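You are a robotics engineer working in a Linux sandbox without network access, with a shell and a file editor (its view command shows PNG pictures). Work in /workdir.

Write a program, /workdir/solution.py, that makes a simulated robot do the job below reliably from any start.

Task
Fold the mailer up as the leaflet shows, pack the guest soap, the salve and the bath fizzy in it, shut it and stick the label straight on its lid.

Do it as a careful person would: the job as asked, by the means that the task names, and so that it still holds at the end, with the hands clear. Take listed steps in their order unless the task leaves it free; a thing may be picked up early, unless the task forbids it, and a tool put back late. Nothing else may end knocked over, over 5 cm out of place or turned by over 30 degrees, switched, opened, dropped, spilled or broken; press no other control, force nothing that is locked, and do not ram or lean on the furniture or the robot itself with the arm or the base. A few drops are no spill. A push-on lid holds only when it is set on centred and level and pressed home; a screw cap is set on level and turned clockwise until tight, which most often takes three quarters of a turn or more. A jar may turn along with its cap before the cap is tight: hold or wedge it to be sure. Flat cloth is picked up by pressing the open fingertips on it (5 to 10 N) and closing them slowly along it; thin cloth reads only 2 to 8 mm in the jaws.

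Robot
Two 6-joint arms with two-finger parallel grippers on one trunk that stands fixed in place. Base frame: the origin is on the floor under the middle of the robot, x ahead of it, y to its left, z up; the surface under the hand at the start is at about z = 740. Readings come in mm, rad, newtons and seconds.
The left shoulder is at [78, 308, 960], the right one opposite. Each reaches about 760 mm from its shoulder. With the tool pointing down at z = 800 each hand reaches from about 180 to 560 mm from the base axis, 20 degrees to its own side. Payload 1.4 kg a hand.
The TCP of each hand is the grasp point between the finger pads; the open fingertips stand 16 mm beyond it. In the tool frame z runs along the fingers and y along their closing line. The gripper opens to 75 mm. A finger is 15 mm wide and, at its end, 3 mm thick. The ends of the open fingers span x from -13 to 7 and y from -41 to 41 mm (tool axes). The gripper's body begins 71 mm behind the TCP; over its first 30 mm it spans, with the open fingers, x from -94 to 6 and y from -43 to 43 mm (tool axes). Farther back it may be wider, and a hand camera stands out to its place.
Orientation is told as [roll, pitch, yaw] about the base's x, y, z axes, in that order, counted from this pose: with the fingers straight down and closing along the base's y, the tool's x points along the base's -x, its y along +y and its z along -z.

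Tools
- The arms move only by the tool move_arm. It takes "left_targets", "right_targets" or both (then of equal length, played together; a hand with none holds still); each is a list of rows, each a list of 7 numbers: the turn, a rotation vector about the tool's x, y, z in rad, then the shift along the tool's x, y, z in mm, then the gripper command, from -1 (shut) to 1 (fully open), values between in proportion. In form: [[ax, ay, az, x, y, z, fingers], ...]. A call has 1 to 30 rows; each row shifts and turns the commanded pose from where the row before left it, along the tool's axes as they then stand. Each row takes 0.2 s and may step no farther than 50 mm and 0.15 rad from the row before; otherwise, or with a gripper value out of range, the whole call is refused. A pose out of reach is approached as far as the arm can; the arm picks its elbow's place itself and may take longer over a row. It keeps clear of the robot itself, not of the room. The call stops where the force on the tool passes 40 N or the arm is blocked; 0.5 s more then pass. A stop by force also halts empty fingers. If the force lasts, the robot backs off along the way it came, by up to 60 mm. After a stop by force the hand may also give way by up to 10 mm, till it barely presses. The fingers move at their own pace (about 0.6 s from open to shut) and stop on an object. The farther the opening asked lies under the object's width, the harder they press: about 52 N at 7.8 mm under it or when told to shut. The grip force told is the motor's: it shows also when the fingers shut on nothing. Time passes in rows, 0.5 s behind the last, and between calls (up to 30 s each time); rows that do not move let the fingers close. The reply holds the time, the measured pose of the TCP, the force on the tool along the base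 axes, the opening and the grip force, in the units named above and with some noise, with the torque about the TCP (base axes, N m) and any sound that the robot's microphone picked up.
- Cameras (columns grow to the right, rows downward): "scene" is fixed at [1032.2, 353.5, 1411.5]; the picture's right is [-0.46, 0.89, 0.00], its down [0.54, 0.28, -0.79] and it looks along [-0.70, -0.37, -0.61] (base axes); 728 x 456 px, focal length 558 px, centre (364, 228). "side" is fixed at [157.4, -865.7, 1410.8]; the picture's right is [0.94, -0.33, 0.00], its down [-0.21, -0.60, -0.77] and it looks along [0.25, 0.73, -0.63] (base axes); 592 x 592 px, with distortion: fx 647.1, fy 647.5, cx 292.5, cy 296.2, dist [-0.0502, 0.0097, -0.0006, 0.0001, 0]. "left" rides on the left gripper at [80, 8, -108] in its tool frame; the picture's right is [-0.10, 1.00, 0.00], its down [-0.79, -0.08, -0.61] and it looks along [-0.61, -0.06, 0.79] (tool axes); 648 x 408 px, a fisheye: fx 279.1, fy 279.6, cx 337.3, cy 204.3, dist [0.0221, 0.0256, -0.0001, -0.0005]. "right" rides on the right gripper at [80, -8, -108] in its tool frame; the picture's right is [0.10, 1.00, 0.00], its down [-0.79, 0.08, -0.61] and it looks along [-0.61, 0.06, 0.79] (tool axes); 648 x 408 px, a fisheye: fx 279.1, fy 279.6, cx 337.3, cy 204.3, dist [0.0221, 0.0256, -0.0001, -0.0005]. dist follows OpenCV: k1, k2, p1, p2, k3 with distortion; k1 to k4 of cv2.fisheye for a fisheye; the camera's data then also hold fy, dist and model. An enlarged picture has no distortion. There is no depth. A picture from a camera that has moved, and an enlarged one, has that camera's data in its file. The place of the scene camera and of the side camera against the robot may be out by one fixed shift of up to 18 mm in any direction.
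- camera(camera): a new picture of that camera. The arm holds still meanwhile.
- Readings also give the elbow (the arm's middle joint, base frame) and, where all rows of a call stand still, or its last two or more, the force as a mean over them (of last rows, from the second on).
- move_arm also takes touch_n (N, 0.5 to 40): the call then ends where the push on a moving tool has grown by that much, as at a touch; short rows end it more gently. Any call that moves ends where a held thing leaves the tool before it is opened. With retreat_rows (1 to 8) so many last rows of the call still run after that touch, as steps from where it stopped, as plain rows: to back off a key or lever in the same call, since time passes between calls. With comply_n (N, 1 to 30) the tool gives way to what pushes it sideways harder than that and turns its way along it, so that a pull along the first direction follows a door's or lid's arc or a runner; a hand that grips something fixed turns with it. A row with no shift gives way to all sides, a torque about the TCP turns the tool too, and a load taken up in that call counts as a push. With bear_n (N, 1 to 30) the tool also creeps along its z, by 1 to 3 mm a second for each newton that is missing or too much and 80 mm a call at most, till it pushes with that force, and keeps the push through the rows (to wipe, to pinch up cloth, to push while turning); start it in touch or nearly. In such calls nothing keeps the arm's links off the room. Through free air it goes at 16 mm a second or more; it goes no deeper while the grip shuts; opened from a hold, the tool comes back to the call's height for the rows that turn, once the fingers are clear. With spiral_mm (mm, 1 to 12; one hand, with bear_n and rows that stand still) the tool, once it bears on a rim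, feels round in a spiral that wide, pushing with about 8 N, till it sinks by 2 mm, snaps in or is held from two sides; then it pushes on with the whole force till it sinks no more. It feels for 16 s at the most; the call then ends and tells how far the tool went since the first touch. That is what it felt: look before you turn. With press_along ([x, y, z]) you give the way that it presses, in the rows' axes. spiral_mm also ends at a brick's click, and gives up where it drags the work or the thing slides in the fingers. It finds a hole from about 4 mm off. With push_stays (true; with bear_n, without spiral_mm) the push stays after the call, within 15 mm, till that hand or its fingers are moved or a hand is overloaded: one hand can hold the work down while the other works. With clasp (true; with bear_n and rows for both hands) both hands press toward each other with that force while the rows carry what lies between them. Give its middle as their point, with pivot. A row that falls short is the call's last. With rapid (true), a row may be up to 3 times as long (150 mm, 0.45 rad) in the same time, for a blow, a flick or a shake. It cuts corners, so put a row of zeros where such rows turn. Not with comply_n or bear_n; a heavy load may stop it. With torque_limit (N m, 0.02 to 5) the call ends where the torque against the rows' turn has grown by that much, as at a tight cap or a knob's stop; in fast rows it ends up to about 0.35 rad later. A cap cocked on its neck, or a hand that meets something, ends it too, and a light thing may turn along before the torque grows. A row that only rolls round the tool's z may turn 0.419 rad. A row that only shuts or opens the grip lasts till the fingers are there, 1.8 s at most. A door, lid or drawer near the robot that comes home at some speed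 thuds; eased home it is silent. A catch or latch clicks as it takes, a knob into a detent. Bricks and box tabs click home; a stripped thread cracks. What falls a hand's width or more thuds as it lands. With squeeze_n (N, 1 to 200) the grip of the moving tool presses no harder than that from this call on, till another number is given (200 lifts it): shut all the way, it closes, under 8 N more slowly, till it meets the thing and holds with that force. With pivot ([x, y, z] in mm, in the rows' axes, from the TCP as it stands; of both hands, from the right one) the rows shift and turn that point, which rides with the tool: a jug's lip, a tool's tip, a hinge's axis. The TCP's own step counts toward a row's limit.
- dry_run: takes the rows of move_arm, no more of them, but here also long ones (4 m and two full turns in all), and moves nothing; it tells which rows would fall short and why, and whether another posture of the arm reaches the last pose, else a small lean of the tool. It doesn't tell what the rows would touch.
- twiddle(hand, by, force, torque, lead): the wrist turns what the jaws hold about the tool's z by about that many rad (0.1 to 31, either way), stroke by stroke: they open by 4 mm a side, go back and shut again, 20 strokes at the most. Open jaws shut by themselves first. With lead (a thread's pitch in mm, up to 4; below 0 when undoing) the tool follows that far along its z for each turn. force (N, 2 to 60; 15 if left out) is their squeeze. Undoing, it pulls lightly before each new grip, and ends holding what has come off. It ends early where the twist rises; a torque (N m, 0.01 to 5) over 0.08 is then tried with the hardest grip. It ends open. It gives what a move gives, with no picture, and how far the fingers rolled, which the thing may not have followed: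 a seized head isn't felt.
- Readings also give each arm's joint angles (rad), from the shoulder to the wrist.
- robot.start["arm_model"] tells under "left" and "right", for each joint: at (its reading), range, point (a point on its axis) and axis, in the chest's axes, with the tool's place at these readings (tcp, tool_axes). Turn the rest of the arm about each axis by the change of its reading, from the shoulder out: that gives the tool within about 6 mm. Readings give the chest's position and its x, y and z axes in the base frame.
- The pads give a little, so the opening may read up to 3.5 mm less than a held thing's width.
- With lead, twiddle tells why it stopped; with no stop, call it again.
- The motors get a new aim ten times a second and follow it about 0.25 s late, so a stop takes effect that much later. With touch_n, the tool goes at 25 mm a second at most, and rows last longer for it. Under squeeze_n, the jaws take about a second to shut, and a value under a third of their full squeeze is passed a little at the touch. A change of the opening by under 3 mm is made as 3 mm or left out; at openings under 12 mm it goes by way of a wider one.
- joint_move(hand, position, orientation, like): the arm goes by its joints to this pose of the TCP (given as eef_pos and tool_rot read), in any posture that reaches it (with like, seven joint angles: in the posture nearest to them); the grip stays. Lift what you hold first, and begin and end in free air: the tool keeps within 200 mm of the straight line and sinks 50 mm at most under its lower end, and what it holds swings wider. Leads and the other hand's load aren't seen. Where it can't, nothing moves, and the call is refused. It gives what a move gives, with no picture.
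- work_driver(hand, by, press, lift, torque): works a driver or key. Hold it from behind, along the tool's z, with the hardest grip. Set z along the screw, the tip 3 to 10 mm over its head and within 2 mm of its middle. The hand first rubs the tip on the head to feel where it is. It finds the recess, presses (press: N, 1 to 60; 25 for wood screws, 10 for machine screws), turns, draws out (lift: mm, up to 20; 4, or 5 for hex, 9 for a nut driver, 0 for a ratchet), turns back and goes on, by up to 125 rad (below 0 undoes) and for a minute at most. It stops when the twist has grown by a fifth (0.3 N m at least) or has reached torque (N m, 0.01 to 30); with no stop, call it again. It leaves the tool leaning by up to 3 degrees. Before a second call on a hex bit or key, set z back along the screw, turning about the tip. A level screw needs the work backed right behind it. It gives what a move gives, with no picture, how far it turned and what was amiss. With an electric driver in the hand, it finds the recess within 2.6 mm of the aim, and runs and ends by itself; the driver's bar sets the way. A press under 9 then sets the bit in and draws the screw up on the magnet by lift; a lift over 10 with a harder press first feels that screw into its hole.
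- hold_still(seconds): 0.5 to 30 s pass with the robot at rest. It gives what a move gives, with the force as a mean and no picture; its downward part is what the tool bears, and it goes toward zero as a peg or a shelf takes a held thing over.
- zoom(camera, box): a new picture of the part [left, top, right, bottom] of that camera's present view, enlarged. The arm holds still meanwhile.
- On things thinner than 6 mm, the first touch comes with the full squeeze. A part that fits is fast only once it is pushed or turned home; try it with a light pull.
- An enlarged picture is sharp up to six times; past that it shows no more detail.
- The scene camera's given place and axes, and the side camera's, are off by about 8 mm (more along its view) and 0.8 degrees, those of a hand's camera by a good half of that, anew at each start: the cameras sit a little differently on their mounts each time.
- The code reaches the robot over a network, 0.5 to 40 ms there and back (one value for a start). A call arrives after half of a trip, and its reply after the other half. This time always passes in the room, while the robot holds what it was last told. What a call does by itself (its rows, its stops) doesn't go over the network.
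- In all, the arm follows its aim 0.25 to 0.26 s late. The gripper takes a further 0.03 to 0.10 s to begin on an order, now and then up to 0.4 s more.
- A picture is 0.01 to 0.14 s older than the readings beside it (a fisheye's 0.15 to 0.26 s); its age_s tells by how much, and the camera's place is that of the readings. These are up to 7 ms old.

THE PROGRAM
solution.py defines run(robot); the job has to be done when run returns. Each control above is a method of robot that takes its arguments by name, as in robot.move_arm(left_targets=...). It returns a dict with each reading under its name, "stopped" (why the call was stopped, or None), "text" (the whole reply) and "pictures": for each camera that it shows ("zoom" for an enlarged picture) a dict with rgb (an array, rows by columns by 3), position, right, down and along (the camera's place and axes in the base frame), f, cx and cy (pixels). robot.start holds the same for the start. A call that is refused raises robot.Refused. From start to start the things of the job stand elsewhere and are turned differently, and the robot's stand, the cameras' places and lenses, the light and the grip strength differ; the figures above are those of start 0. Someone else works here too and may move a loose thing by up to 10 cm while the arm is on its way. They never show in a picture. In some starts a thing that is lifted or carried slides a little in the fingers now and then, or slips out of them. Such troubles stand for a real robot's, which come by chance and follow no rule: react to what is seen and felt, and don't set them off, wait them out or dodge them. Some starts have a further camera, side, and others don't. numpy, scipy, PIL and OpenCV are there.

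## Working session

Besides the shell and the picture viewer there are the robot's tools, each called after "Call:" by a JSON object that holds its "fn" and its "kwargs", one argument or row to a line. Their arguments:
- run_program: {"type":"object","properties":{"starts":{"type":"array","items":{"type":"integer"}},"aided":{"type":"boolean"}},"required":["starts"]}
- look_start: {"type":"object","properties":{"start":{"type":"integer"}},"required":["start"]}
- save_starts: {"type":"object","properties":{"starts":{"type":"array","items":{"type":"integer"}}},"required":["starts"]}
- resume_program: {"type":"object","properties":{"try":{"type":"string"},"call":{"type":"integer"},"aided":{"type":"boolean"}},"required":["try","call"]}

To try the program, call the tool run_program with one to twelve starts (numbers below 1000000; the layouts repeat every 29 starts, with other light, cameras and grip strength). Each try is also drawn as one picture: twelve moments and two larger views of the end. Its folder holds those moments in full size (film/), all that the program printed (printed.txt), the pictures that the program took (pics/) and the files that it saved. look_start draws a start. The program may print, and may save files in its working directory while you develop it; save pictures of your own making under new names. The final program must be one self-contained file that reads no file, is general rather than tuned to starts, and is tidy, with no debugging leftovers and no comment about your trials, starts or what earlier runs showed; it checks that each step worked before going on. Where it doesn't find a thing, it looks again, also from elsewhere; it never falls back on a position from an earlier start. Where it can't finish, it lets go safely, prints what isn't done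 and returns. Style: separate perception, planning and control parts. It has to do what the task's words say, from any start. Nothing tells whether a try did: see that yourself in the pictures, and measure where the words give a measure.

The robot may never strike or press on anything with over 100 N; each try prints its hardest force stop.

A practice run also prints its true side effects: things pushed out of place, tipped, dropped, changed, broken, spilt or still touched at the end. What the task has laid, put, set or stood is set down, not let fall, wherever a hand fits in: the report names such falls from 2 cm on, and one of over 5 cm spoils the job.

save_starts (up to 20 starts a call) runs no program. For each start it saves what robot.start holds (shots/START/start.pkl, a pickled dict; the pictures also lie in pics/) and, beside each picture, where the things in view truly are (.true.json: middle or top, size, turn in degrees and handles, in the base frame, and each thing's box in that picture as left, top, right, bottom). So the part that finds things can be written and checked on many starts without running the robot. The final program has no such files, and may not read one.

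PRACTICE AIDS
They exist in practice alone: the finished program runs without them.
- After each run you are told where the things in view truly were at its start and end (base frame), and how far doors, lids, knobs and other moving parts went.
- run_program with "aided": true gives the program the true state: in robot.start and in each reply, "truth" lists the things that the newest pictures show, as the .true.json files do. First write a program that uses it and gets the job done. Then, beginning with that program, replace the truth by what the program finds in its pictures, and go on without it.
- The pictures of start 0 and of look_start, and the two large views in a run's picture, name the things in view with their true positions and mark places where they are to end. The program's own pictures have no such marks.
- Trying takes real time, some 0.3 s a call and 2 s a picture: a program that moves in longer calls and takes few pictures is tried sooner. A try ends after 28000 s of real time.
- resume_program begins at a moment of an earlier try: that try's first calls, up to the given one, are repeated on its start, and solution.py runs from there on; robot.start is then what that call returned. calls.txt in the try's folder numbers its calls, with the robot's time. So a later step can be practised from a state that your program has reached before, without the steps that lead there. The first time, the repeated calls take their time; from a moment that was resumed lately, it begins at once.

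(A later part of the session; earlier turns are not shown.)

```bash
cd /workdir
cat sim.py
```

```text
"""Local stand-in for the robot, for designing motions."""
import mujoco, numpy as np, cv2, pickle
import lib
from lib import *
def v3(v): return ' '.join(f'{x/1000:.5f}' for x in np.ravel(v))
def quat(R): q=np.zeros(4); mujoco.mju_mat2Quat(q,np.ascontiguousarray(R).ravel()); return ' '.join(map(str,q))
def boxg(name,lo,hi,ex=''): lo,hi=np.array(lo,float),np.array(hi,float); return f'<geom name="{name}" type="box" pos="{v3((lo+hi)/2)}" size="{v3(abs(hi-lo)/2)}" {ex}/>'
def cap(name,a,b,r,t='capsule'): return f'<geom name="{name}" type="{t}" fromto="{v3([a,b])}" size="{r/1000}"/>'
NEAR=27
class Refused(Exception): pass
class Sim:
    Refused=Refused
    def __init__(s,box=(370,-60,-90),k=0.8e-3,keep=0.59,mu=(1.0,0.5,0.5),feeder=None,tray=None,err=0,seed=0,angles=None,stick=1,goods=None,leaf=None):
        rng=np.random.default_rng(seed); A=[]; W=[]; ACT=[]; EQ=[]; s.keep=keep
        s.off={h:rng.normal(size=3)*err*np.array([1,1,.4]) for h in HANDS}
        fr=np.radians([.2,.25,.2,.35,.25,.4])*JOINT_STIFFNESS*stick
        for h in HANDS:
            m=SIDE[h]; n=h[0].upper()
            links=[SHOULDER*(1,m,1)+s.off[h],(20,0,0),(0,0,264),(-60,0,245),(0,0,74.3),(0,0,0)]
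            ax=[(0,0,m),(0,1,0),(0,1,0),(0,1,0),(m,0,0),(0,0,m)]
            G=['',cap(n+'upper',(0,0,30),(0,0,264),36),cap(n+'fore',(-60,0,30),(-60,0,215),30)+cap(n+'j4',(-60,-38,245),(-60,38,245),31,'cylinder'),cap(n+'j5',(-30,0,74.3),(-85,0,74.3),30,'cylinder'),cap(n+'wrist',(0,0,-28),(0,0,30),28.5,'cylinder'),
               cap(n+'cyl',(0,0,32),(0,0,80),28.5,'cylinder')+boxg(n+'body',(-50,-43,80),(50,43,100))+boxg(n+'cam',(116,-14-8*m,36),(144,14-8*m,66),'group="3"')+cap(n+'camarm',(25,-8*m,50),(116,-8*m,45),6).replace('/>',' group="3"/>')]
            b=''; G[1:4]=[g.replace('/>',' group="4"/>') for g in G[1:4]]
            for j in range(6):
                b+=f'<body name="{n}{j}" pos="{v3(links[j])}" gravcomp="1" childclass="r{n}"><inertial pos="0 0 {[0,.13,.12,.04,0,.07][j]}" mass="{[.3,1.4,1,.45,.4,.5][j]}" diaginertia=".002 .002 .001"/><joint name="{n}{j}" axis="{" ".join(map(str,ax[j]))}" damping="{JOINT_STIFFNESS[j]*.06}" armature="{.03 if j<3 else .005}" frictionloss="{fr[j]}" solreffriction=".004 1" solimpfriction=".999 .9999 .001"/>{G[j]}'
                ACT.append(f'<position joint="{n}{j}" kp="{JOINT_STIFFNESS[j]}"/>')
            for f in (-1,1):
                b+=f'<body pos="{v3(TIP_FROM_WRIST)}" gravcomp="1"><inertial pos="0 0 -.05" mass=".08" diaginertia="1e-4 1e-4 1e-4"/><joint name="{n}f{f}" type="slide" axis="0 {f} 0" range="0 .0375" limited="true" damping="500" armature="2"/>'
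                lev=[(0,-6,6,2.5),(29,-27,8,7.5),(57,-50,9.5,19),(70,-89,10,24),(82,-89,11,24)]
                for i,(a,c) in enumerate(zip(lev,lev[1:])):
                    A.append(f'<mesh name="{n}m{f}{i}" vertex="{v3([(x,f*y,-u) for u,x0,x1,t in(a,c) for x in(x0,x1) for y in(0,t if x==x1 or u<40 else t*.7)])}"/>')
                    b+=f'<geom name="{n}fin{i}{"+" if f>0 else "-"}" type="mesh" mesh="{n}m{f}{i}"/>'
                b+=''.join(f'<geom name="{n}fin0{i}{"+" if f>0 else "-"}" friction="1.5" size=".0012" pos="{v3((x,f*1.0,-u))}"/>' for i,(x,u) in enumerate(((-4,5),(4,5),(-17,19),(5,19))))
                b+='</body>'; ACT.append(f'<position joint="{n}f{f}" kp="13300" forcerange="-30 52" forcelimited="true"/>')
            EQ.append(f'<joint joint1="{n}f1" joint2="{n}f-1" solref=".004 1"/>'); W.append(b+'</body>'*6)
        s.k={}
        def body(name):
            p=PANELS[name]; o=p.outline.copy(); j=''
            hs=[(c,1) for c in PANELS.values() if c.parent==name]+([(p,-1)] if p.parent else [])
            for c,sg in hs:
                out=np.cross([0,0,1],c.axis)[:2]; on=abs((p.outline-c.hinge[:2])@out)<.01
                if 'top' not in name: o[on]-=sg*out*(1.5 if sg<0 or name=='bottom' else 0)
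                if sg<0: s.k[name]=k*np.ptp(p.outline[on]@c.axis[:2])
            A.append(f'<mesh name="{name}" vertex="{v3([(*q,z) for q in o for z in(0,3)])}"/>')
            if p.parent: j=f'<joint name="{name}" pos="{v3(p.hinge)}" axis="{v3(p.axis*1000)}" stiffness="{s.k[name]}" damping="{s.k[name]*.03}" armature="1e-4" frictionloss=".003" range="-.09 2.44" limited="true" solreflimit=".004 1" solimplimit=".99 .999 .001" solreffriction=".004 1" solimpfriction=".999 .9999 .001"/>'
            head=f'<body name="{name}">{j}' if p.parent else f'<body name="bottom" pos="{v3([*box[:2],740])}" euler="0 0 {np.radians(box[2])}"><joint type="free" armature="0"/>'
            return head+f'<geom name="{name}" type="mesh" mesh="{name}" density="170" friction="{mu[2]}" rgba=".16 .45 .46 1"/>'+''.join(body(n) for n,c in PANELS.items() if c.parent==name)+'</body>'
        W.append(body('bottom'))
        W.append(f'<geom name="table" type="plane" size="2 2 1" pos="0 0 .74" friction="{mu[1]}" rgba=".75 .6 .38 1"/>'+boxg('beam',(-100,-440,790),(160,440,855),'group="4" rgba=".2 .2 .22 1"'))
        feeder=feeder or (box[0]+130,box[1]-340,-90); leaf=leaf or box[0]+300
        W.append(f'<body pos="{v3([*feeder[:2],740])}" euler="0 0 {np.radians(feeder[2])}">'+boxg('feeder',(-60,-59,0),(60,59,75),'group="4" rgba=".25 .25 .3 1"')+boxg('label',(-30,-83,74.5),(30,7,75.5),'group="4" rgba="1 1 1 1"')+'</body>')
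        W.append(f'<body pos="{v3([leaf,box[1],740])}" euler="0 .4 0">'+boxg('leaflet',(0,-220,0),(3,220,300),'group="4" rgba=".9 .9 .9 1"')+'</body>')
        for i,g in enumerate(goods or []):
            W.append(f'<body name="good{i}" pos="{v3(g[:3])}" euler="0 0 {np.radians(g[3])}"><freejoint/><geom name="good{i}" friction=".5" rgba=".9 .6 .6 1" '+('type="box" size=".035 .024 .012" mass=".08"' if i==0 else 'type="cylinder" size=".024 .011" mass=".04"')+'/></body>')
        cl=''.join(f'<default class="r{n}"><geom contype="{a}" conaffinity="{b}" friction="{mu[0]}" rgba="{c} 1"/></default>' for n,a,b,c in(('L',2,5,'.36 .3 .36'),('R',4,3,'.3 .3 .32')))
        s.m=mujoco.MjModel.from_xml_string(f'<mujoco><compiler angle="radian"/><option timestep=".002" integrator="implicitfast" cone="elliptic" impratio="10"><flag multiccd="enable"/></option><default><geom solref=".004 1" solimp=".99 .999 .001" contype="1" conaffinity="7"/>{cl}</default><asset>{"".join(A)}</asset><worldbody>{"".join(W)}</worldbody><equality>{"".join(EQ)}</equality><actuator>{"".join(ACT)}</actuator></mujoco>')
        s.d=mujoco.MjData(s.m); s.names=[n for n in PANELS if n!='bottom']; s.jid=np.array([s.m.joint(n).id for n in s.names]); s.adr=s.m.jnt_qposadr[s.jid]
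        s.peak=np.zeros(len(s.names)); s.slow=s.peak.copy(); s.latched=set(); s.hits={}; s.cmd={}; s.g={}; s.notes=[]
        for n,a in (angles or {}).items(): i=s.names.index(n); s.d.qpos[s.adr[i]]=np.radians(a); s.peak[i]=a/keep; s.slow[i]=.12*a/keep
        for i,h in enumerate(HANDS):
            s.cmd[h]=rest_pose(h); s.g[h]=0; s.d.qpos[8*i:8*i+6]=s.d.ctrl[8*i:8*i+6]=s.ik(h,s.cmd[h])
        s.plastic(0); mujoco.mj_forward(s.m,s.d)
        st=pickle.load(open('/workdir/shots/0/start.pkl','rb')); s.pic={c:st['pictures'][c] for c in('left','right','side')}
        s.mount={h:inverse(read_tip(st,h))@View(s.pic[h]).pose for h in HANDS}
        s.start=s.reply(); s.start['pictures']={c:s.picture(c,False) for c in s.pic}; s.film=[]
    def ik(s,h,p):
        q=joint_angles(h,p); m=joint_margin(h,p)
        if m<0.02: s.hits[f'LIMIT {h} {np.argmin(np.minimum(q-JOINT_LOW,JOINT_HIGH-q))+1}']=max(s.hits.get('LIMIT',0),round(-np.degrees(m),1))
        return np.clip(q,JOINT_LOW,JOINT_HIGH)-[0,0,0,0,np.pi/2,0]
    def apart(s):
        if not hasattr(s,'gl'): s.gl=[[i for i in range(s.m.ngeom) if s.m.geom_contype[i]==c and 'fin0' not in s.m.geom(i).name] for c in(2,4)]; s.beam=s.m.geom('beam').id
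        P=s.d.geom_xpos; rb=s.m.geom_rbound; out=[]
        for A,B in((s.gl[0],s.gl[1]),([g for g in s.gl[0]+s.gl[1] if 'upper' not in s.m.geom(g).name],[s.beam])):
            best=(60,'')
            for i,k in zip(*np.nonzero(np.linalg.norm(P[A][:,None]-P[B],axis=-1)-rb[A][:,None]-rb[B]<.06)):
                best=min(best,(round(1000*(mujoco.mj_geomDistance(s.m,s.d,A[i],B[k],.06,None) or .06)),s.m.geom(A[i]).name+'~'+s.m.geom(B[k]).name))
            out.append(best)
        return out
    def angles(s): return dict(zip(s.names,np.degrees(s.d.qpos[s.adr])))
    def frame(s,n='bottom'): b=s.d.body(n); return pose(b.xpos*1000,b.xmat.reshape(3,3))
    def plastic(s,dt):
        a=np.degrees(s.d.qpos[s.adr])
        if dt==0: s.rest=a.copy(); s.top=a.copy()
        up=.61*a-3.5; s.top=np.where(up>s.rest,up,s.top); s.rest=np.minimum(np.maximum(s.rest,up),s.top-.55*np.maximum(s.top-a-1,0))
        s.m.qpos_spring[s.adr]=np.radians(s.rest)
        for h in HANDS:
            i=[s.names.index(f'{h} {n}') for n in('outer','top','inner')]
            if abs(a[i[1:]].sum()-180)<4 and abs(a[i[0]]-90)<10: s.latched.add(h)
            if h in s.latched: s.m.qpos_spring[s.adr[i]]=np.pi/2; s.m.jnt_stiffness[s.jid[i]]=3; s.m.dof_damping[s.m.jnt_dofadr[s.jid[i]]]=.03
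    def step(s,c1,n):
        c0=s.d.ctrl.copy(); f=np.zeros(6)
        for k in range(n):
            s.d.ctrl[:]=c0+(c1-c0)*(k+1)/n; mujoco.mj_step(s.m,s.d,10); s.plastic(.02)
            if k%10==9:
                for (x,nm),lim in zip(s.apart(),(NEAR,16)):
                    if x<lim: s.hits['LIMnear '+nm]=min(s.hits.get('LIMnear '+nm,99),x)
            if k%5==4:
                for i,(a,b) in enumerate(s.d.contact.geom):
                    if s.m.geom_contype[a]>1 or s.m.geom_contype[b]>1:
                        mujoco.mj_contactForce(s.m,s.d,i,f); key='/'.join(sorted(s.m.geom(g).name[:5] if 'fin' in s.m.geom(g).name else s.m.geom(g).name for g in(a,b))); s.hits[key]=max(s.hits.get(key,0),round(f[0],1))
    def reply(s):
        r={'stopped':None,'text':'','pictures':{},'clock':s.d.time}
        for i,h in enumerate(HANDS):
            q=s.d.qpos[8*i:8*i+6]+[0,0,0,0,np.pi/2,0]; t,P,D=arm_chain(q); tcp=as_right(h,t)@pose(-TIP_FROM_TCP); R=tcp[:3,:3]@np.diag([-1,1,-1.])
            r[h+'_eef_pos']=tcp[:3,3]; r[h+'_tool_rot']=[np.arctan2(R[2,1],R[2,2]),-np.arcsin(R[2,0]),np.arctan2(R[1,0],R[0,0])]
            r[h+'_finger_gap']=round(s.d.qpos[8*i+6:8*i+8].sum()*1000,1); r[h+'_grip_force']=abs(s.d.actuator_force[8*i+6])
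            w=-np.linalg.lstsq(np.c_[np.cross(D,t[:3,3]-P)/1000,D],s.d.actuator_force[8*i:8*i+6],rcond=None)[0]
            r[h+'_contact_force']=w[:3]*(1,SIDE[h],1); r[h+'_ft_torque']=w[3:]
            if np.linalg.norm(w[:3])>38: s.hits['FORCE '+h]=round(np.linalg.norm(w[:3]))
        return r
    def move_arm(s,left_targets=None,right_targets=None,squeeze_n=None,**o):
        T={'left':left_targets,'right':right_targets}; c=s.d.ctrl.copy()
        for k in range(len(left_targets or right_targets)):
            for i,h in enumerate(HANDS):
                if T[h]:
                    r=np.array(T[h][k]); assert np.linalg.norm(r[:3])<.15 and np.linalg.norm(r[3:6])<50,r
                    s.cmd[h]=s.cmd[h]@pose(-TIP_FROM_TCP)@pose(r[3:6],rotation(r[:3]))@pose(TIP_FROM_TCP)
                    c[8*i:8*i+6]=s.ik(h,s.cmd[h]); c[8*i+6:8*i+8]=(r[6]+1)*.01875-.004*(r[6]<=-1)
                    if squeeze_n: s.m.actuator_forcerange[8*i+6:8*i+8]=-min(squeeze_n,52),52
            s.step(c,10)
        s.step(c,15); return s.reply()
    def hold_still(s,seconds):
        s.step(s.d.ctrl.copy(),int(min(seconds,1)*50))
        for _ in range(int(max(seconds-1,0)*10)): s.plastic(.1)
        s.d.time+=max(seconds-1,0); return s.reply()
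    def cast(s,P,rays,shape,own=False,room=1):
        n=len(rays); gid=np.zeros(n,np.int32); dist=np.zeros(n); nor=np.zeros(3*n); vec=np.ascontiguousarray(rays@P[:3,:3].T)
        mujoco.mj_multiRay(s.m,s.d,P[:3,3]/1000,vec.ravel(),np.array([1,1,1,not own,room,0],np.uint8),1,-1,gid,dist,nor,n,5.)
        nor=nor.reshape(-1,3); sh=.72+.3*(nor@unit([-.45,.3,.8]))
        return (np.where(gid[:,None]<0,.5,s.m.geom_rgba[gid,:3]*sh[:,None]).clip(0,1)*255).reshape(*shape,3).astype(np.uint8),gid.reshape(shape)
    def picture(s,c,draw=True):
        p=dict(s.pic[c]); v=View(p); P=T=v.pose
        if c in HANDS: P=read_tip(s.reply(),c)@s.mount[c]; T=pose(s.off[c])@P
        p.update(position=P[:3,3],right=P[:3,0],down=P[:3,1],along=P[:3,2])
        if draw: p['rgb']=s.cast(T,v.local_rays(np.stack(np.meshgrid(*map(np.arange,v.size)),-1)),v.size[::-1],c in HANDS)[0]
        return p
    def camera(s,camera): return {'pictures':{camera:s.picture(camera)},'text':'','stopped':None}
    def snap(s,tag,views=((-60,35),),at=(20,0,60),span=230,px=300):
        ims=[]; B=on_table(*place_of(s.frame()))
        for az,el in views:
            z=-np.array([cosd(az)*cosd(el),sind(az)*cosd(el),sind(el)]); x=unit(np.cross(z,[0,0,1])); P=B@pose(np.array(at)-800*z,np.array([x,np.cross(z,x),z]).T)
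            u,w=np.meshgrid(np.linspace(-1,1,px),np.linspace(-.8,.8,int(px*.8)))
            im,g=s.cast(P,unit(np.c_[u.ravel()*span,w.ravel()*span,np.full(u.size,800)]),u.shape,room=0); b=s.m.geom_bodyid[g]
            im[1:,1:][(b[1:,1:]!=b[:-1,1:])|(b[1:,1:]!=b[1:,:-1])]=0; ims.append(im[:,:,::-1])
        im=np.ascontiguousarray(np.hstack(ims)); cv2.putText(im,tag,(4,14),0,.5,(255,255,255),1); s.film.append(im)
    def save(s,cols=3):
        f=s.film+[s.film[0]*0]*(-len(s.film)%cols); cv2.imwrite('/workdir/tmp/m.png',np.vstack([np.hstack(f[i:i+cols]) for i in range(0,len(f),cols)]))
    def report(s,tag,tips=False):
        ab=lambda n:''.join(w[0] for w in n.split()) if ' ' in n else n
        hits={k:v for k,v in s.hits.items() if v>0.2 and(tips==k[0] or 'fin0' not in k) or k[:3] in('LIM','FOR')}; s.hits={}
        return f"{tag} t{s.d.time:.0f} {place_of(s.frame()).round(1).tolist()} "+' '.join(f'{ab(k)}={v:.0f}' for k,v in s.angles().items() if abs(v)>2.5)+' | '+', '.join(f'{k} {v:g}' for k,v in hits.items())
```

```bash
cd /workdir && python3 - <<'E'
p='/workdir/sim.py'; s=open(p).read()
s=s.replace('range="-.09 2.44"','range="{-.64 if name=="lid" else -.09} {2.44 if "outer" in name else 2.9}"')
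open(p,'w').write(s)
p='/workdir/src/45_folds.py'; s=open(p).read()
old=s[s.index('def pushing_back_ear'):s.index('    approach = [(25, -15, 60)]')]
new='''def pushing_back_ear(wall, ear, name="right back ear", spot=(134, 89)):
    heading, *lean = (np.interp(ear, (-25, 50, 142), values) for values in
                      ((-95, -78, -10 - 1.3 * wall), (38, 38, 46), (30 - 0.4 * wall, -30, -30)))
    return pushing_panel(name, spot, {"back": wall, name: ear}, heading, lean, max(ear, 0) / 75)


def pushing_flap(wall, flap):
    step = pushing_back_ear(wall, flap, "right flap", (124, 178))
    return step.but(force=2.5 * step.force)


def fold_ear(name, wall, degrees):
    """The stroke that pushes a wall's ear or the lid's flap round, and the one that leaves it."""
    push = functools.partial({"front": pushing_front_ear, "back": pushing_back_ear, "lid": pushing_flap}[name], wall)
'''
s=s.replace(old,new)
s+='''

def pressing_side(newtons):
    """Shut fingertips come down on top of a double wall."""
    touch = Waypoint((92, -8, 61), -30, (0, -8))
    return [touch.but((0, 0, 35)), touch.but((0, 0, 5)), touch.but(force=newtons * DOWN)]


def holding_tuck(lid, tuck, slant, radius=12.0, opening=0.0):
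    """Fingers that pinch the tuck, their tips `radius` from its crease: below zero they clamp the lid, too."""
    spot = np.array([25, 223 + radius, CARD / 2])
    flat = Waypoint(spot, 0, (0, 90), opening)
    frame = panel_frames({"back": 89, "lid": lid, "tuck": tuck})["tuck"]
    return flat.but(pose=frame @ turn_about(spot, DOWN, slant) @ flat.pose)


def straddling_tuck(lid, tuck, opening=None, lean=None, radius=36.0):
    """The front finger is on the tuck; unless told otherwise, the other one is on the lid, as on a roof."""
    slope = (180 - tuck) / 2
    frame = panel_frames({"back": 89, "lid": lid, "tuck": tuck})["tuck"]
    return Waypoint(apply(frame, (22, 223 + radius, 0)), 0, (12, slope - lid if lean is None else lean),
                    opening or 2 * radius * sind(slope) + CARD, finger=FORWARD)


def pressing_lid(lid, radius, opening=0.0, newtons=0.0):
    """The rear finger is on the lid, `radius` from its hinge."""
    spot = apply(panel_frames({"back": 89, "lid": lid})["lid"], (22, 114.3 + radius, 0))
    return Waypoint(spot, 0, (4, 0), opening, newtons * DOWN, finger=-FORWARD)
'''
open(p,'w').write(s)
E
python3 build.py; cat > tmp/l1.py <<'E'
import sys; sys.path.insert(0,'/workdir')
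from des import *
mu=float(sys.argv[1]); y=float(sys.argv[2])
A={'back':89,'front':89,**{f'{h} {n}':90 for h in HANDS for n in('outer','top','inner','front ear','back ear')}}
job=scene((385,y,-90),(538,y-364,-72),740,mu=(mu,.4,.35),k=2e-3,angles=A,goods=[(388,y,756,0),(388,y+55,755,0),(388,y-55,755,0)]); watch(job); job.boxes=[(385,y,-90)]
s=job.sim
for n in('front','back'): s.m.jnt_stiffness[s.m.joint(n).id]=5
job.at=(0,0,120); job.span=220; job.views=((-60,25),(0,5))
for h in HANDS[::-1]:
    o=OTHER[h]; c=holding_tuck(0,0,22,-12,40); job.play(o,[c.but(back=75),c,c.but(opening=0)],'clamp')
    push,leave=fold_ear('lid',89,145); job.play(h,push,'push',snaps=[-1]); job.play(h,leave,'leave'); job.observe()
    if o=='left': job.play(o,[c,c.but(back=75)],'unclamp'); job.rest('left'); job.observe()
w=holding_side().but(opening=30); job.play('left',[w.but(back=60),w,w.but(opening=0)],'hold')
job.go('right',[c.but(opening=14),holding_tuck(0,0,35,12,14),holding_tuck(0,0,35)])
job.play('right',[holding_tuck(l,t,35) for l,t in np.linspace((0,0),(-25,100),7)],'lean',snaps=[-1])
w=holding_tuck(-10,57,35,12,24); job.play('right',[holding_tuck(-18,80,35),holding_tuck(-10,57,35),w,w.but(back=60)],'free')
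job.play('right',[straddling_tuck(-12,50,70,0,40).but((0,0,30))]+[straddling_tuck(l,t,g,n,r) for l,t,g,n,r in np.linspace((-12,50,70,0,40),(0,100,70,15,36),4)]+[straddling_tuck(8,120)],'roof',each=1,snaps=[-1])
job.let_go('left'); job.rest('left')
job.play('right',[straddling_tuck(l,120) for l in np.linspace(8,69,7)]+[pressing_lid(73,73,50),pressing_lid(91,73,50),pressing_lid(91,73,50,15)],'close',each=1,snaps=[6,7,-1])
s.save(3)
E
python3 tmp/l1.py .45 -24
```

```text
clamp t7 [383.9, -23.9, -90.1] front=89 back=89 lfe=90 lbe=90 lo=90 lt=90 li=90 rfe=90 rbe=90 ro=90 rt=90 ri=90 |  
push t17 [387.7, -20.2, -89.4] front=89 back=88 lid=3 lfe=90 lbe=90 lo=90 lt=90 li=90 rfe=90 rbe=90 ro=90 rt=90 ri=90 rf=126 | Lfin2/tuck 1.6, Lfin1/tuck 1.5 
leave t24 [388.2, -20.7, -89.6] front=89 back=89 lfe=90 lbe=90 lo=90 lt=90 li=90 rfe=90 rbe=90 ro=90 rt=90 ri=90 rf=74 | Lfin2/tuck 1.4, Lfin1/tuck 1.6 
unclamp t27 [387.6, -20.7, -89.6] front=89 back=89 lfe=90 lbe=90 lo=90 lt=90 li=90 rfe=90 rbe=90 ro=90 rt=90 ri=90 rf=74 |  
clamp t37 [385.6, -20.7, -89.5] front=89 back=89 lfe=90 lbe=90 lo=90 lt=90 li=90 rfe=90 rbe=90 ro=90 rt=90 ri=90 rf=74 |  
push t48 [389.4, -24.5, -90.1] front=89 back=88 lid=4 lfe=90 lbe=90 lo=90 lt=90 li=90 lf=126 rfe=90 rbe=90 ro=90 rt=90 ri=90 rf=74 | Rfin2/tuck 1.1, Rfin1/tuck 0.9 
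leave t55 [389.9, -24.2, -90.1] front=89 back=89 lfe=90 lbe=90 lo=90 lt=90 li=90 lf=74 rfe=90 rbe=90 ro=90 rt=90 ri=90 rf=74 | Rfin2/tuck 2, Rfin1/tuck 0.8 
   ! {'LIMnear Lj5~Rbody': 20} travel return rig.move(paths, 230) [[41, 21, 115, 29, 104, 39]]
   ! {'LIMnear Lj5~Rbody': 20} go_both<go return self.go_both({hand: stroke}, speed, **optio [[41, 21, 115, 29, 104, 39]]
   ! {'LIMnear Lj5~Rbody': 18, 'Lbody/left flap': np.float64(15.2)} go_both<go return self.go_both({hand: stroke}, speed, **optio [[39, 31, 115, 18, 103, 37]]
   ! {'Lbody/left flap': np.float64(15.9), 'LIMnear Lj5~Rbody': 18} go_both<go return self.go_both({hand: stroke}, speed, **optio [[39, 31, 115, 18, 103, 37]]
hold t59 [391.7, -24.5, -89.9] front=88 back=85 lid=21 lfe=90 lbe=90 lo=90 lt=90 li=91 lf=78 rfe=90 rbe=90 ro=89 rt=90 ri=90 rf=75 | Rfin1/tuck 6.4, Rfin2/tuck 2.1, Lfin1/front 1, Lfin2/left outer 14.6, Lfin3/left flap 5.5, Lfin1/left outer 14.7 
   ! {'Lbody/left flap': np.float64(16.1), 'LIMnear Lj5~Rbody': 18} go_both<go return self.go_both({hand: stroke}, speed, **optio [[24, 32, 77, 56, 58, -61]]
   ! {'Lbody/left flap': np.float64(13.1)} travel return rig.move(paths, 230) [[24, 32, 77, 56, 58, -61]]
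   ! {'Lbody/left flap': np.float64(13.1)} go_both<go return self.go_both({hand: stroke}, speed, **optio [[24, 32, 77, 56, 58, -61]]
   ! {'Lbody/left flap': np.float64(12.7)} go_both<go return self.go_both({hand: stroke}, speed, **optio [[26, 23, 93, 38, 64, -61]]
   ! {'Lbody/left flap': np.float64(9.2), 'LIMnear Lj5~Rfin2+': 25} go_both<go return self.go_both({hand: stroke}, speed, **optio [[28, 16, 107, 20, 70, -62]]
   ! {'Lbody/left flap': np.float64(7.5), 'LIMnear Lj5~Rfin2+': 14} go_both<go return self.go_both({hand: stroke}, speed, **optio [[30, 12, 119, 2, 76, -65]]
   ! {'Lbody/left flap': np.float64(8.9), 'LIMnear Lj5~Rfin2+': 11} go_both<go return self.go_both({hand: stroke}, speed, **optio [[32, 11, 130, -19, 81, -69]]
   ! {'LIMnear Lj5~Rfin2+': 11, 'LIMnear Lj5~Rfin2-': 11} go_both<go return self.go_both({hand: stroke}, speed, **optio [[34, 16, 139, -42, 86, -75]]
   ! {'LIMnear Lj5~Rfin2-': 11, 'LIMnear Lj5~Rbody': 19} go_both<go return self.go_both({hand: stroke}, speed, **optio [[35, 27, 143, -67, 89, -81]]
lean t66 [393.6, -25.6, -89.5] front=89 back=84 tuck=92 lfe=90 lbe=90 lo=90 lt=91 li=90 lf=74 rfe=90 rbe=90 ro=90 rt=90 ri=90 rf=74 | Lfin3/left flap 5.7, Lfin1/left outer 7.9, Lfin2/left outer 7.9, Lfin1/left inner 8.1, Lfin2/front 2.4, Rfin1/tuck 4.8 
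   ! {'LIMnear Lj5~Rfin2-': 14} travel return rig.move(paths, 230) [[34, 15, 139, -41, 86, -74]]
   ! {'LIMnear Lj5~Rfin2-': 14} go_both<go return self.go_both({hand: stroke}, speed, **optio [[34, 15, 139, -41, 86, -74]]
   ! {'LIMnear Lj5~Rfin2-': 13, 'LIMnear Lj5~Rfin2+': 16} go_both<go return self.go_both({hand: stroke}, speed, **optio [[33, 9, 130, -13, 81, -67]]
   ! {'LIMnear Lj5~Rfin2+': 18} go_both<go return self.go_both({hand: stroke}, speed, **optio [[33, 9, 130, -13, 81, -67]]
   ! {'LIMnear Lj5~Rfin2+': 25} go_both<go return self.go_both({hand: stroke}, speed, **optio [[31, -6, 136, -5, 79, -69]]
free t71 [393.6, -24.4, -90.1] front=89 back=85 tuck=53 lfe=90 lbe=90 lo=89 lt=91 li=91 lf=57 rfe=90 rbe=90 ro=90 rt=90 ri=90 rf=74 | Lfin1/left inner 13.2, Lfin1/left outer 27.1, Rfin1/tuck 25.1, Lfin2/left flap 18.2, Lfin3/left flap 18.2 
   ! {'LIMIT right 3': 0, 'FORCE right': 99} travel return rig.move(paths, 230) [[31, 60, 14, 100, 80, -58]]
   ! {'LIMIT right 3': 0, 'FORCE right': 89} go_both<go return self.go_both({hand: stroke}, speed, **optio [[31, 60, 14, 100, 80, -58]]
   ! {'LIMIT right 3': 0} go_both<go return self.go_both({hand: stroke}, speed, **optio [[31, 63, 14, 97, 80, -58]]
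  1 t77 [393.6, -24.5, -90.1] front=89 back=84 tuck=85 lfe=90 lbe=90 lo=89 lt=91 li=90 lf=55 rfe=90 rbe=90 ro=90 rt=90 ri=90 rf=74 | Lfin1/left inner 7.1, Lfin2/left flap 2.5, Lfin3/left flap 2.5, Lfin1/left outer 7.2, Rfin0/tuck 11.8
   ! {'LIMIT right 3': 0, 'LIMnear Lj5~Rfin2+': 23, 'FORCE right': 107} go_both<go return self.go_both({hand: stroke}, speed, **optio [[31, 64, 14, 100, 77, -59]]
  2 t78 [393.6, -24.5, -90.1] front=89 back=83 tuck=115 lfe=90 lbe=90 lo=89 lt=91 li=90 lf=56 rfe=90 rbe=90 ro=90 rt=90 ri=90 rf=74 | Lfin1/left inner 7.2, Lfin2/left flap 0.9, Lfin3/left flap 0.9, Lfin1/left outer 7, Rfin0/tuck 23.3
   ! {'LIMIT right 3': 0, 'LIMnear Lj5~Rfin2+': 12, 'FORCE right': 95} go_both<go return self.go_both({hand: stroke}, speed, **optio [[31, 67, 14, 102, 75, -59]]
  3 t80 [394.1, -24.7, -89.8] front=89 back=83 lid=-6 tuck=135 lfe=90 lbe=90 lo=89 lt=91 li=90 lf=61 rfe=90 rbe=90 ro=90 rt=90 ri=90 rf=74 | Lfin1/left inner 7.3, Lfin2/left flap 0.6, Lfin3/left flap 0.6, Lfin1/left outer 7, Rfin0/tuck 15.4
   ! {'LIMIT right 3': 0, 'LIMnear Lj5~Rfin2+': 10, 'LIMnear Lj5~Rfin3+': 11, 'FORCE right': 85} go_both<go return self.go_both({hand: stroke}, speed, **optio [[30, 69, 14, 104, 72, -61]]
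  4 t81 [394.1, -24.5, -89.9] front=89 back=85 lid=-12 tuck=84 lfe=90 lbe=90 lo=89 lt=91 li=91 lf=60 rfe=90 rbe=90 ro=90 rt=90 ri=90 rf=74 | Lfin1/left inner 7.1, Lfin1/left outer 6.9, Rfin0/tuck 6.6, Rfin2/tuck 0.3, Rfin3/tuck 0.6
   ! {'LIMIT right 3': 0, 'LIMnear Lj5~Rfin3+': 16, 'Rbody/tuck': np.float64(5.2), 'LIMnear Lj5~Rbody': 23, 'FORCE right': 74} go_both<go return self.go_both({hand: stroke}, speed, **optio [[31, 72, 14, 108, 69, -62]]
  5 t83 [396.2, -24.8, -88.7] front=89 back=84 lid=-15 tuck=100 lfe=90 lbe=90 lo=89 lt=91 li=91 lf=60 rfe=90 rbe=90 ro=90 rt=90 ri=90 rf=74 | Lfin1/left inner 12, Lfin1/left outer 7.3, Rfin3/tuck 17.1, Rfin2/lid 19.4, Rfin3/lid 14.5, Rfin2/tuck 15.5
roof t83 [396.2, -24.8, -88.7] front=89 back=84 lid=-15 tuck=100 lfe=90 lbe=90 lo=89 lt=91 li=91 lf=60 rfe=90 rbe=90 ro=90 rt=90 ri=90 rf=74 |  !!margin -20 wp5 (385, -24.0, -90) [ 31.  72.  14. 108.  69. -62.]
   ! {'Rbody/tuck': np.float64(6.4), 'LIMnear Lj5~Rbody': 21, 'FORCE right': 53} go_both<go<let_go self.go(hand, [apart] * 3 + [apart.but(back=90)],  [[42, 16, 113, 35, 104, 40]]
   ! {'Rbody/tuck': np.float64(4.4), 'FORCE right': 43} travel<rest self.travel({hand: rest_pose(hand) for hand in han [[-2, -1, 106, 75, 90, -2]]
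   ! {'Rbody/tuck': np.float64(9.4), 'LIMIT right 3': 0, 'FORCE right': 72} travel return rig.move(paths, 230) [[31, 72, 14, 108, 69, -62]]
   ! {'LIMIT right 3': 0, 'Rbody/tuck': np.float64(5.4), 'FORCE right': 75} go_both<go return self.go_both({hand: stroke}, speed, **optio [[31, 72, 14, 108, 69, -62]]
  1 t92 [379.6, -53.7, -87.7] front=89 back=85 lid=-21 tuck=88 lfe=90 lbe=90 lo=90 lt=90 li=90 lf=60 rfe=90 rbe=90 ro=90 rt=90 ri=90 rf=74 | Rfin2/lid 21, Rfin3/lid 20.9, Rfin2/tuck 17.8, Rfin3/tuck 18.3, Lfin1/front 1, Rfin1/lid 9.2
  2 t92 [370.2, -52.6, -89.6] front=89 back=86 lid=-9 tuck=88 lfe=90 lbe=90 lo=90 lt=90 li=90 lf=60 rfe=90 rbe=90 ro=90 rt=90 ri=90 rf=74 | Rfin1/lid 7.7, Rfin2/lid 8.9, Rfin3/lid 18, Rfin2/tuck 16.2, Rfin3/tuck 15.7
  3 t93 [362.6, -50.5, -91.4] front=89 back=86 lid=3 tuck=88 lfe=90 lbe=90 lo=90 lt=90 li=90 lf=60 rfe=90 rbe=90 ro=90 rt=90 ri=90 rf=74 | Rfin1/lid 8.1, Rfin2/lid 11.4, Rfin3/lid 17.6, Rfin2/tuck 16.3, Rfin3/tuck 15.8
  4 t94 [354.4, -46.3, -93.0] front=89 back=87 lid=14 tuck=89 lfe=90 lbe=90 lo=90 lt=90 li=90 lf=61 rfe=90 rbe=90 ro=90 rt=90 ri=90 rf=74 | Rfin1/lid 7.2, Rfin2/lid 19.3, Rfin3/lid 18.3, Rfin2/tuck 16, Rfin3/tuck 18.8
  5 t95 [340.4, -39.2, -94.3] front=89 back=87 lid=19 tuck=96 lfe=90 lbe=90 lo=89 lt=92 li=89 lf=54 rfe=90 rbe=90 ro=90 rt=90 ri=90 rf=74 | Rfin2/lid 22.5, Rfin3/lid 17.6, Rfin2/tuck 15.5, Rfin3/tuck 20.5
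   ! {'Rbody/tuck': np.float64(3.2)} go_both<go return self.go_both({hand: stroke}, speed, **optio [[54, 19, 132, -6, 113, -44]]
  6 t95 [331.6, -38.3, -96.3] front=89 back=88 lid=24 tuck=105 lfe=90 lbe=90 lo=89 lt=95 li=86 lf=48 rfe=90 rbe=90 ro=89 rt=90 ri=90 rf=79 | Rfin2/lid 17.8, Rfin3/lid 20.5, Rfin2/tuck 14.5, Rfin3/tuck 15.4
  7 t97 [335.9, -30.6, -91.4] front=89 back=87 lid=7 tuck=87 lfe=90 lbe=90 lo=90 lt=90 li=90 lf=61 rfe=90 rbe=90 ro=90 rt=90 ri=90 rf=74 | Rfin2/lid 18.7, Rfin3/lid 18.4, Rfin2/tuck 16.6, Rfin3/tuck 15.7, Rfin1/lid 3.2, Rfin0/lid 12.4
   ! {'Rbody/tuck': np.float64(19.0)} go_both<go return self.go_both({hand: stroke}, speed, **optio [[44, 36, 95, 46, 87, -46]]
  8 t98 [335.3, -30.8, -91.1] front=89 back=85 lid=19 tuck=93 lfe=90 lbe=90 lo=90 lt=92 li=89 lf=61 rfe=90 rbe=90 ro=90 rt=90 ri=90 rf=74 | Rfin2/lid 13.2, Rfin3/lid 11.6, Rfin0/lid 4.1, Rfin2/tuck 10.4, Rfin3/tuck 14.6
   ! {'Rbody/tuck': np.float64(29.3), 'FORCE right': 41} go_both<go return self.go_both({hand: stroke}, speed, **optio [[44, 37, 96, 46, 86, -46]]
  9 t98 [335.6, -30.9, -91.0] front=89 back=85 lid=23 tuck=93 lfe=90 lbe=90 lo=89 lt=93 li=88 lf=56 rfe=90 rbe=90 ro=89 rt=90 ri=90 rf=76 | Rfin2/lid 5, Rfin3/lid 7.8, Rfin0/lid 2.5, Rfin3/tuck 7.6
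close t98 [335.6, -30.9, -91.0] front=89 back=85 lid=23 tuck=93 lfe=90 lbe=90 lo=89 lt=93 li=88 lf=56 rfe=90 rbe=90 ro=89 rt=90 ri=90 rf=76 |  !!margin -20 wp0 (385, -24.0, -90) [ 31.  72.  14. 108.  69. -62.]
```

View /workdir/tmp/m.png

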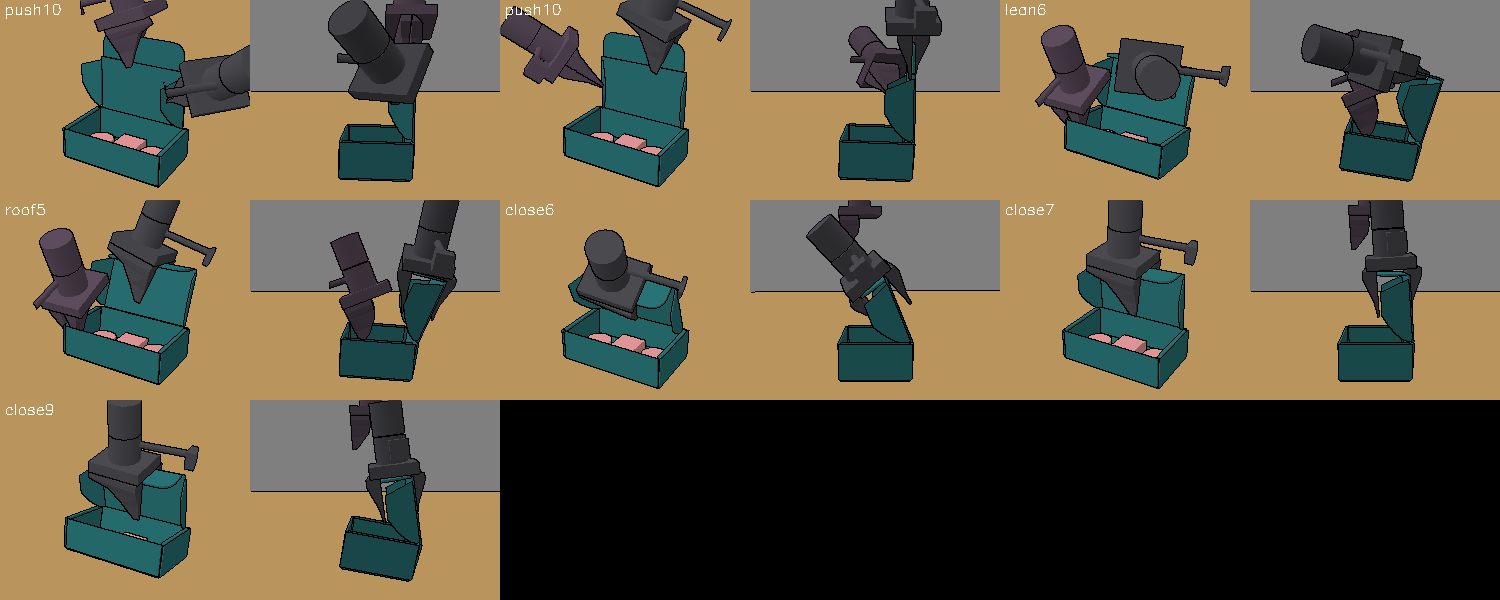

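```bash
cd /workdir && cat > tmp/l2.py <<'E'
import sys,re; sys.path.insert(0,'/workdir')
from des import *
mu=float(sys.argv[1]); y=float(sys.argv[2]); fl=float(sys.argv[3])
A={'back':89,'front':89,'left flap':fl,'right flap':fl,**{f'{h} {n}':90 for h in HANDS for n in('outer','top','inner','front ear','back ear')}}
job=scene((385,y,-90),(538,y-364,-72),740,mu=(mu,.4,.35),k=2e-3,angles=A,goods=[(388,y,756,0),(388,y+55,755,0),(388,y-55,755,0)]); job.boxes=[(385,y,-90)]
s=job.sim; rep=s.report; s.report=lambda *a:re.sub(r'(front|[lr](fe|be|o|t|i))=\d+ ','',rep(*a))
for n in('front','back'): s.m.jnt_stiffness[s.m.joint(n).id]=5
job.at=(0,0,120); job.span=180; job.views=((0,5),)
c=holding_tuck(0,0,30,12,40); job.play('right',[c.but(back=75),c,c.but(opening=0)],'clamp')
job.play('right',[holding_tuck(l,t,30).but(force=7*DOWN) for l,t in np.linspace((0,0),(-27,108),7)],'lean',snaps=[-1])
job.play('right',[holding_tuck(l,t,30).but(force=4*DOWN) for l,t in np.linspace((-27,108),(32,50),7)],'fwd',snaps=[-1])
w=holding_tuck(18,58,30); job.play('right',[w,w.but(opening=24),w.but(back=60,opening=24)],'free',snaps=[-1]); job.observe(); l,t=job.angles['lid'],job.angles['tuck']
st=[straddling_tuck(l,t,60,-8,38),straddling_tuck(36,74,60,-4,38),straddling_tuck(46,90,60,-4),straddling_tuck(50,120)]
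job.play('right',[st[0].but((0,0,25))]+st,'roof',each=1,snaps=[1,2,3,4])
job.play('right',[straddling_tuck(l,120) for l in (50,60,69)]+[pressing_lid(73,73,50),pressing_lid(91,73,50),pressing_lid(91,73,50,15)],'close',each=1,snaps=[2,3,-1])
s.save(5)
E
python3 tmp/l2.py .45 -24 80
```

```text
clamp t6 [384.0, -24.1, -89.9] back=89 lf=80 rf=80 |  
lean t11 [383.5, -24.5, -89.8] back=88 lid=-28 tuck=110 lf=80 rf=80 |  
fwd t17 [383.1, -23.6, -89.8] back=87 lid=32 tuck=53 lf=83 rf=83 | Rfin1/tuck 16.8, LIMIT right 4 0 !!margin -6 wp6 (385, -24.0, -90) [ 54.  31. 161. -94. 114. -82.]
free t20 [383.3, -23.8, -89.4] back=89 lid=17 tuck=59 lf=81 rf=81 | Rfin1/tuck 10.6 !!margin 6 wp2 (385, -24.0, -90) [ 54.   6. 169. -71. 113. -77.]
  1 t26 [382.1, -23.8, -89.4] back=89 lid=17 tuck=59 lf=81 rf=81 | 
  2 t27 [382.0, -23.8, -89.3] back=89 lid=31 tuck=83 lf=84 rf=84 | Rfin0/tuck 3.6
  3 t28 [381.9, -23.8, -89.4] back=89 lid=32 tuck=96 lf=84 rf=84 | Rfin0/tuck 7.1, Rfin0/lid 14.5
  4 t29 [379.3, -23.5, -89.9] back=91 lid=27 tuck=131 lf=83 rf=83 | Rfin0/lid 20.8, Rfin0/tuck 15
roof t29 [379.3, -23.5, -89.9] back=91 lid=27 tuck=131 lf=83 rf=83 |  
  1 t31 [373.2, -24.0, -92.4] back=90 lid=32 tuck=133 lf=85 rf=85 | Rfin0/lid 19, Rfin0/tuck 12.8, Rfin1/lid 16.5
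  2 t32 [375.8, -25.5, -94.6] back=90 lid=33 tuck=141 lf=85 rf=85 | Rfin1/lid 24.6, Rfin0/tuck 6.9
  3 t33 [335.0, -19.7, -91.3] back=90 lid=6 tuck=112 lf=81 rf=81 | Rfin1/lid 21.3, Rfin0/tuck 7, Rfin2/lid 3.9, Rfin0/lid 32.5, Rfin1/tuck 21.9
  4 t34 [332.3, -21.2, -89.6] back=88 lid=20 tuck=105 lf=81 rf=81 | Rfin0/lid 22.1, Rfin2/lid 4.7, Rfin1/tuck 6.4, Rfin2/tuck 14.1, Rbody/tuck 19.5, Rfin3/lid 1.4
  5 t35 [333.4, -21.9, -88.8] back=88 lid=32 tuck=105 lf=84 rf=84 | Rbody/tuck 12.4, Rfin0/lid 7.3, Rfin2/tuck 4.6
close t35 [333.4, -21.9, -88.8] back=88 lid=32 tuck=105 lf=84 rf=84 |  
```

View /workdir/tmp/m.png

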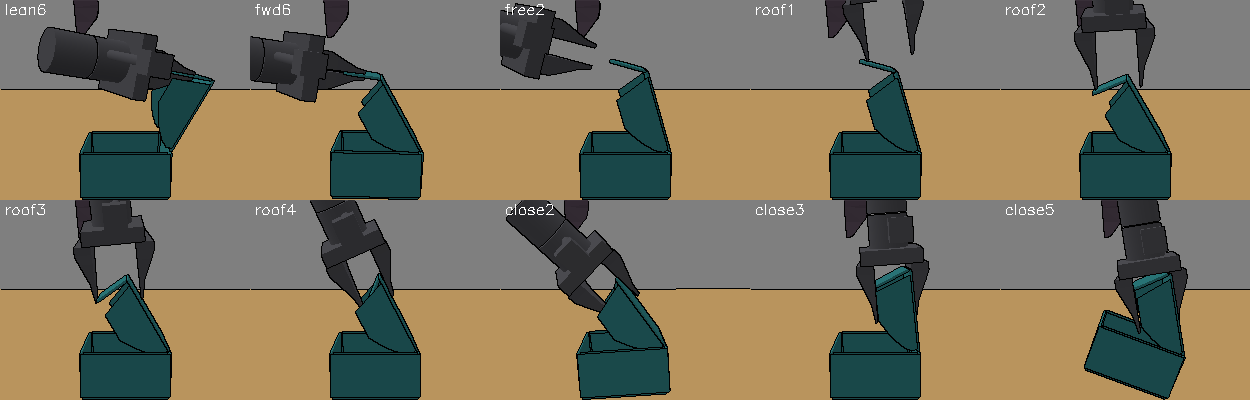

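```bash
cd /workdir && python3 tmp/l2.py .45 -24 90 | tail -12
python3 - <<'E'
p='/workdir/src/45_folds.py'; s=open(p).read()
s=s.replace('return step.but(force=2.5 * step.force)','return step.but(force=3.5 * step.force)')
open(p,'w').write(s)
p='/workdir/src/60_job.py'; s=open(p).read()
s=s.replace('''    def survey(self):''','''    def fold_flap(self, hand, degrees):
        clamp = holding_tuck(0, 0, 22, -12, 40)
        self.do(OTHER[hand], [clamp.but(back=75), clamp, clamp.but(opening=0.0), clamp.but(opening=0.0, force=5 * DOWN)])
        push, leave = fold_ear("lid", 89, degrees)
        self.do(hand, push)
        self.rig.wait(SETTING_TIME)
        self.mark("flap")
        self.go(hand, leave, 80)
        self.mark("off")

    def survey(self):''')
open(p,'w').write(s)
E
cat > exp/e40.py <<'E'
def run(robot):
    job=self=begin(robot); rig=job.rig
    PEEK.update(['flap','lean','free'])
    job.go('left',[job.here('left')],squeeze_n=200); job.go('right',[job.here('right')],squeeze_n=200)
    job.fold_flap('right',160); c=holding_tuck(0,0,22,-12,40); job.go('left',[c,c,c.but(back=75)],100); job.rest('left'); job.observe()
    job.fold_flap('left',160); job.rest('left'); job.observe(); checkpoint(job,'flaps')
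    job.go('right',[c.but(opening=14),holding_tuck(0,0,30,12,14),holding_tuck(0,0,30),holding_tuck(0,0,30)])
    job.go('right',[holding_tuck(l,t,30).but(force=7*DOWN) for l,t in np.linspace((0,0),(-27,108),7)]); rig.wait(5); job.mark('lean')
    job.go('right',[holding_tuck(l,t,30).but(force=4*DOWN) for l,t in np.linspace((-27,108),(20,55),7)]); job.mark('fwd')
    w=holding_tuck(10,58,30); job.go('right',[w,w.but(opening=24),w.but(back=50,opening=24)]); job.observe(); job.mark('free'); checkpoint(job,'free')
E
python3 build.py exp/e40.py runs/066_start3/ck_done.pkl
```

```text
free t20 [387.7, -23.0, -88.5] back=89 lid=27 tuck=50 lf=90 rf=90 | Rfin1/tuck 13.5 !!margin 6 wp2 (385, -24.0, -90) [ 54.   6. 169. -71. 113. -77.]
  1 t26 [386.4, -23.0, -88.5] back=89 lid=27 tuck=50 lf=90 rf=90 | 
  2 t27 [386.4, -23.0, -88.4] back=89 lid=41 tuck=58 lf=90 rf=90 | Rfin0/tuck 1.7
  3 t28 [396.0, -21.9, -86.8] back=90 lid=53 tuck=61 lf=90 rf=90 | Rfin0/tuck 2.6
  4 t29 [416.7, -17.7, -83.7] back=90 lid=63 tuck=61 lf=90 rf=90 | Rfin0/tuck 4.4
roof t29 [416.7, -17.7, -83.7] back=90 lid=63 tuck=61 lf=90 rf=90 |  
  1 t30 [420.7, -16.7, -83.4] back=90 lid=69 tuck=59 lf=90 rf=90 | Rfin0/lid 1, Rfin0/tuck 2.2
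  2 t31 [422.3, -16.3, -83.3] back=90 lid=74 tuck=59 lf=90 rf=90 | Rfin0/lid 1, Rfin0/tuck 1.9
  3 t33 [423.3, -15.1, -84.4] back=91 lid=75 tuck=51 lf=90 rf=90 | Rfin0/tuck 1.5, Rfin0/lid 3.5
  4 t34 [424.9, -14.9, -84.6] back=91 lid=86 tuck=45 lf=90 rf=90 | Rfin0/lid 6.3
  5 t34 [424.9, -14.9, -84.6] back=91 lid=87 tuck=36 lf=90 rf=90 | Rfin0/lid 18.4
close t34 [424.9, -14.9, -84.6] back=91 lid=87 tuck=36 lf=90 rf=90 |  
resume at call 265
```

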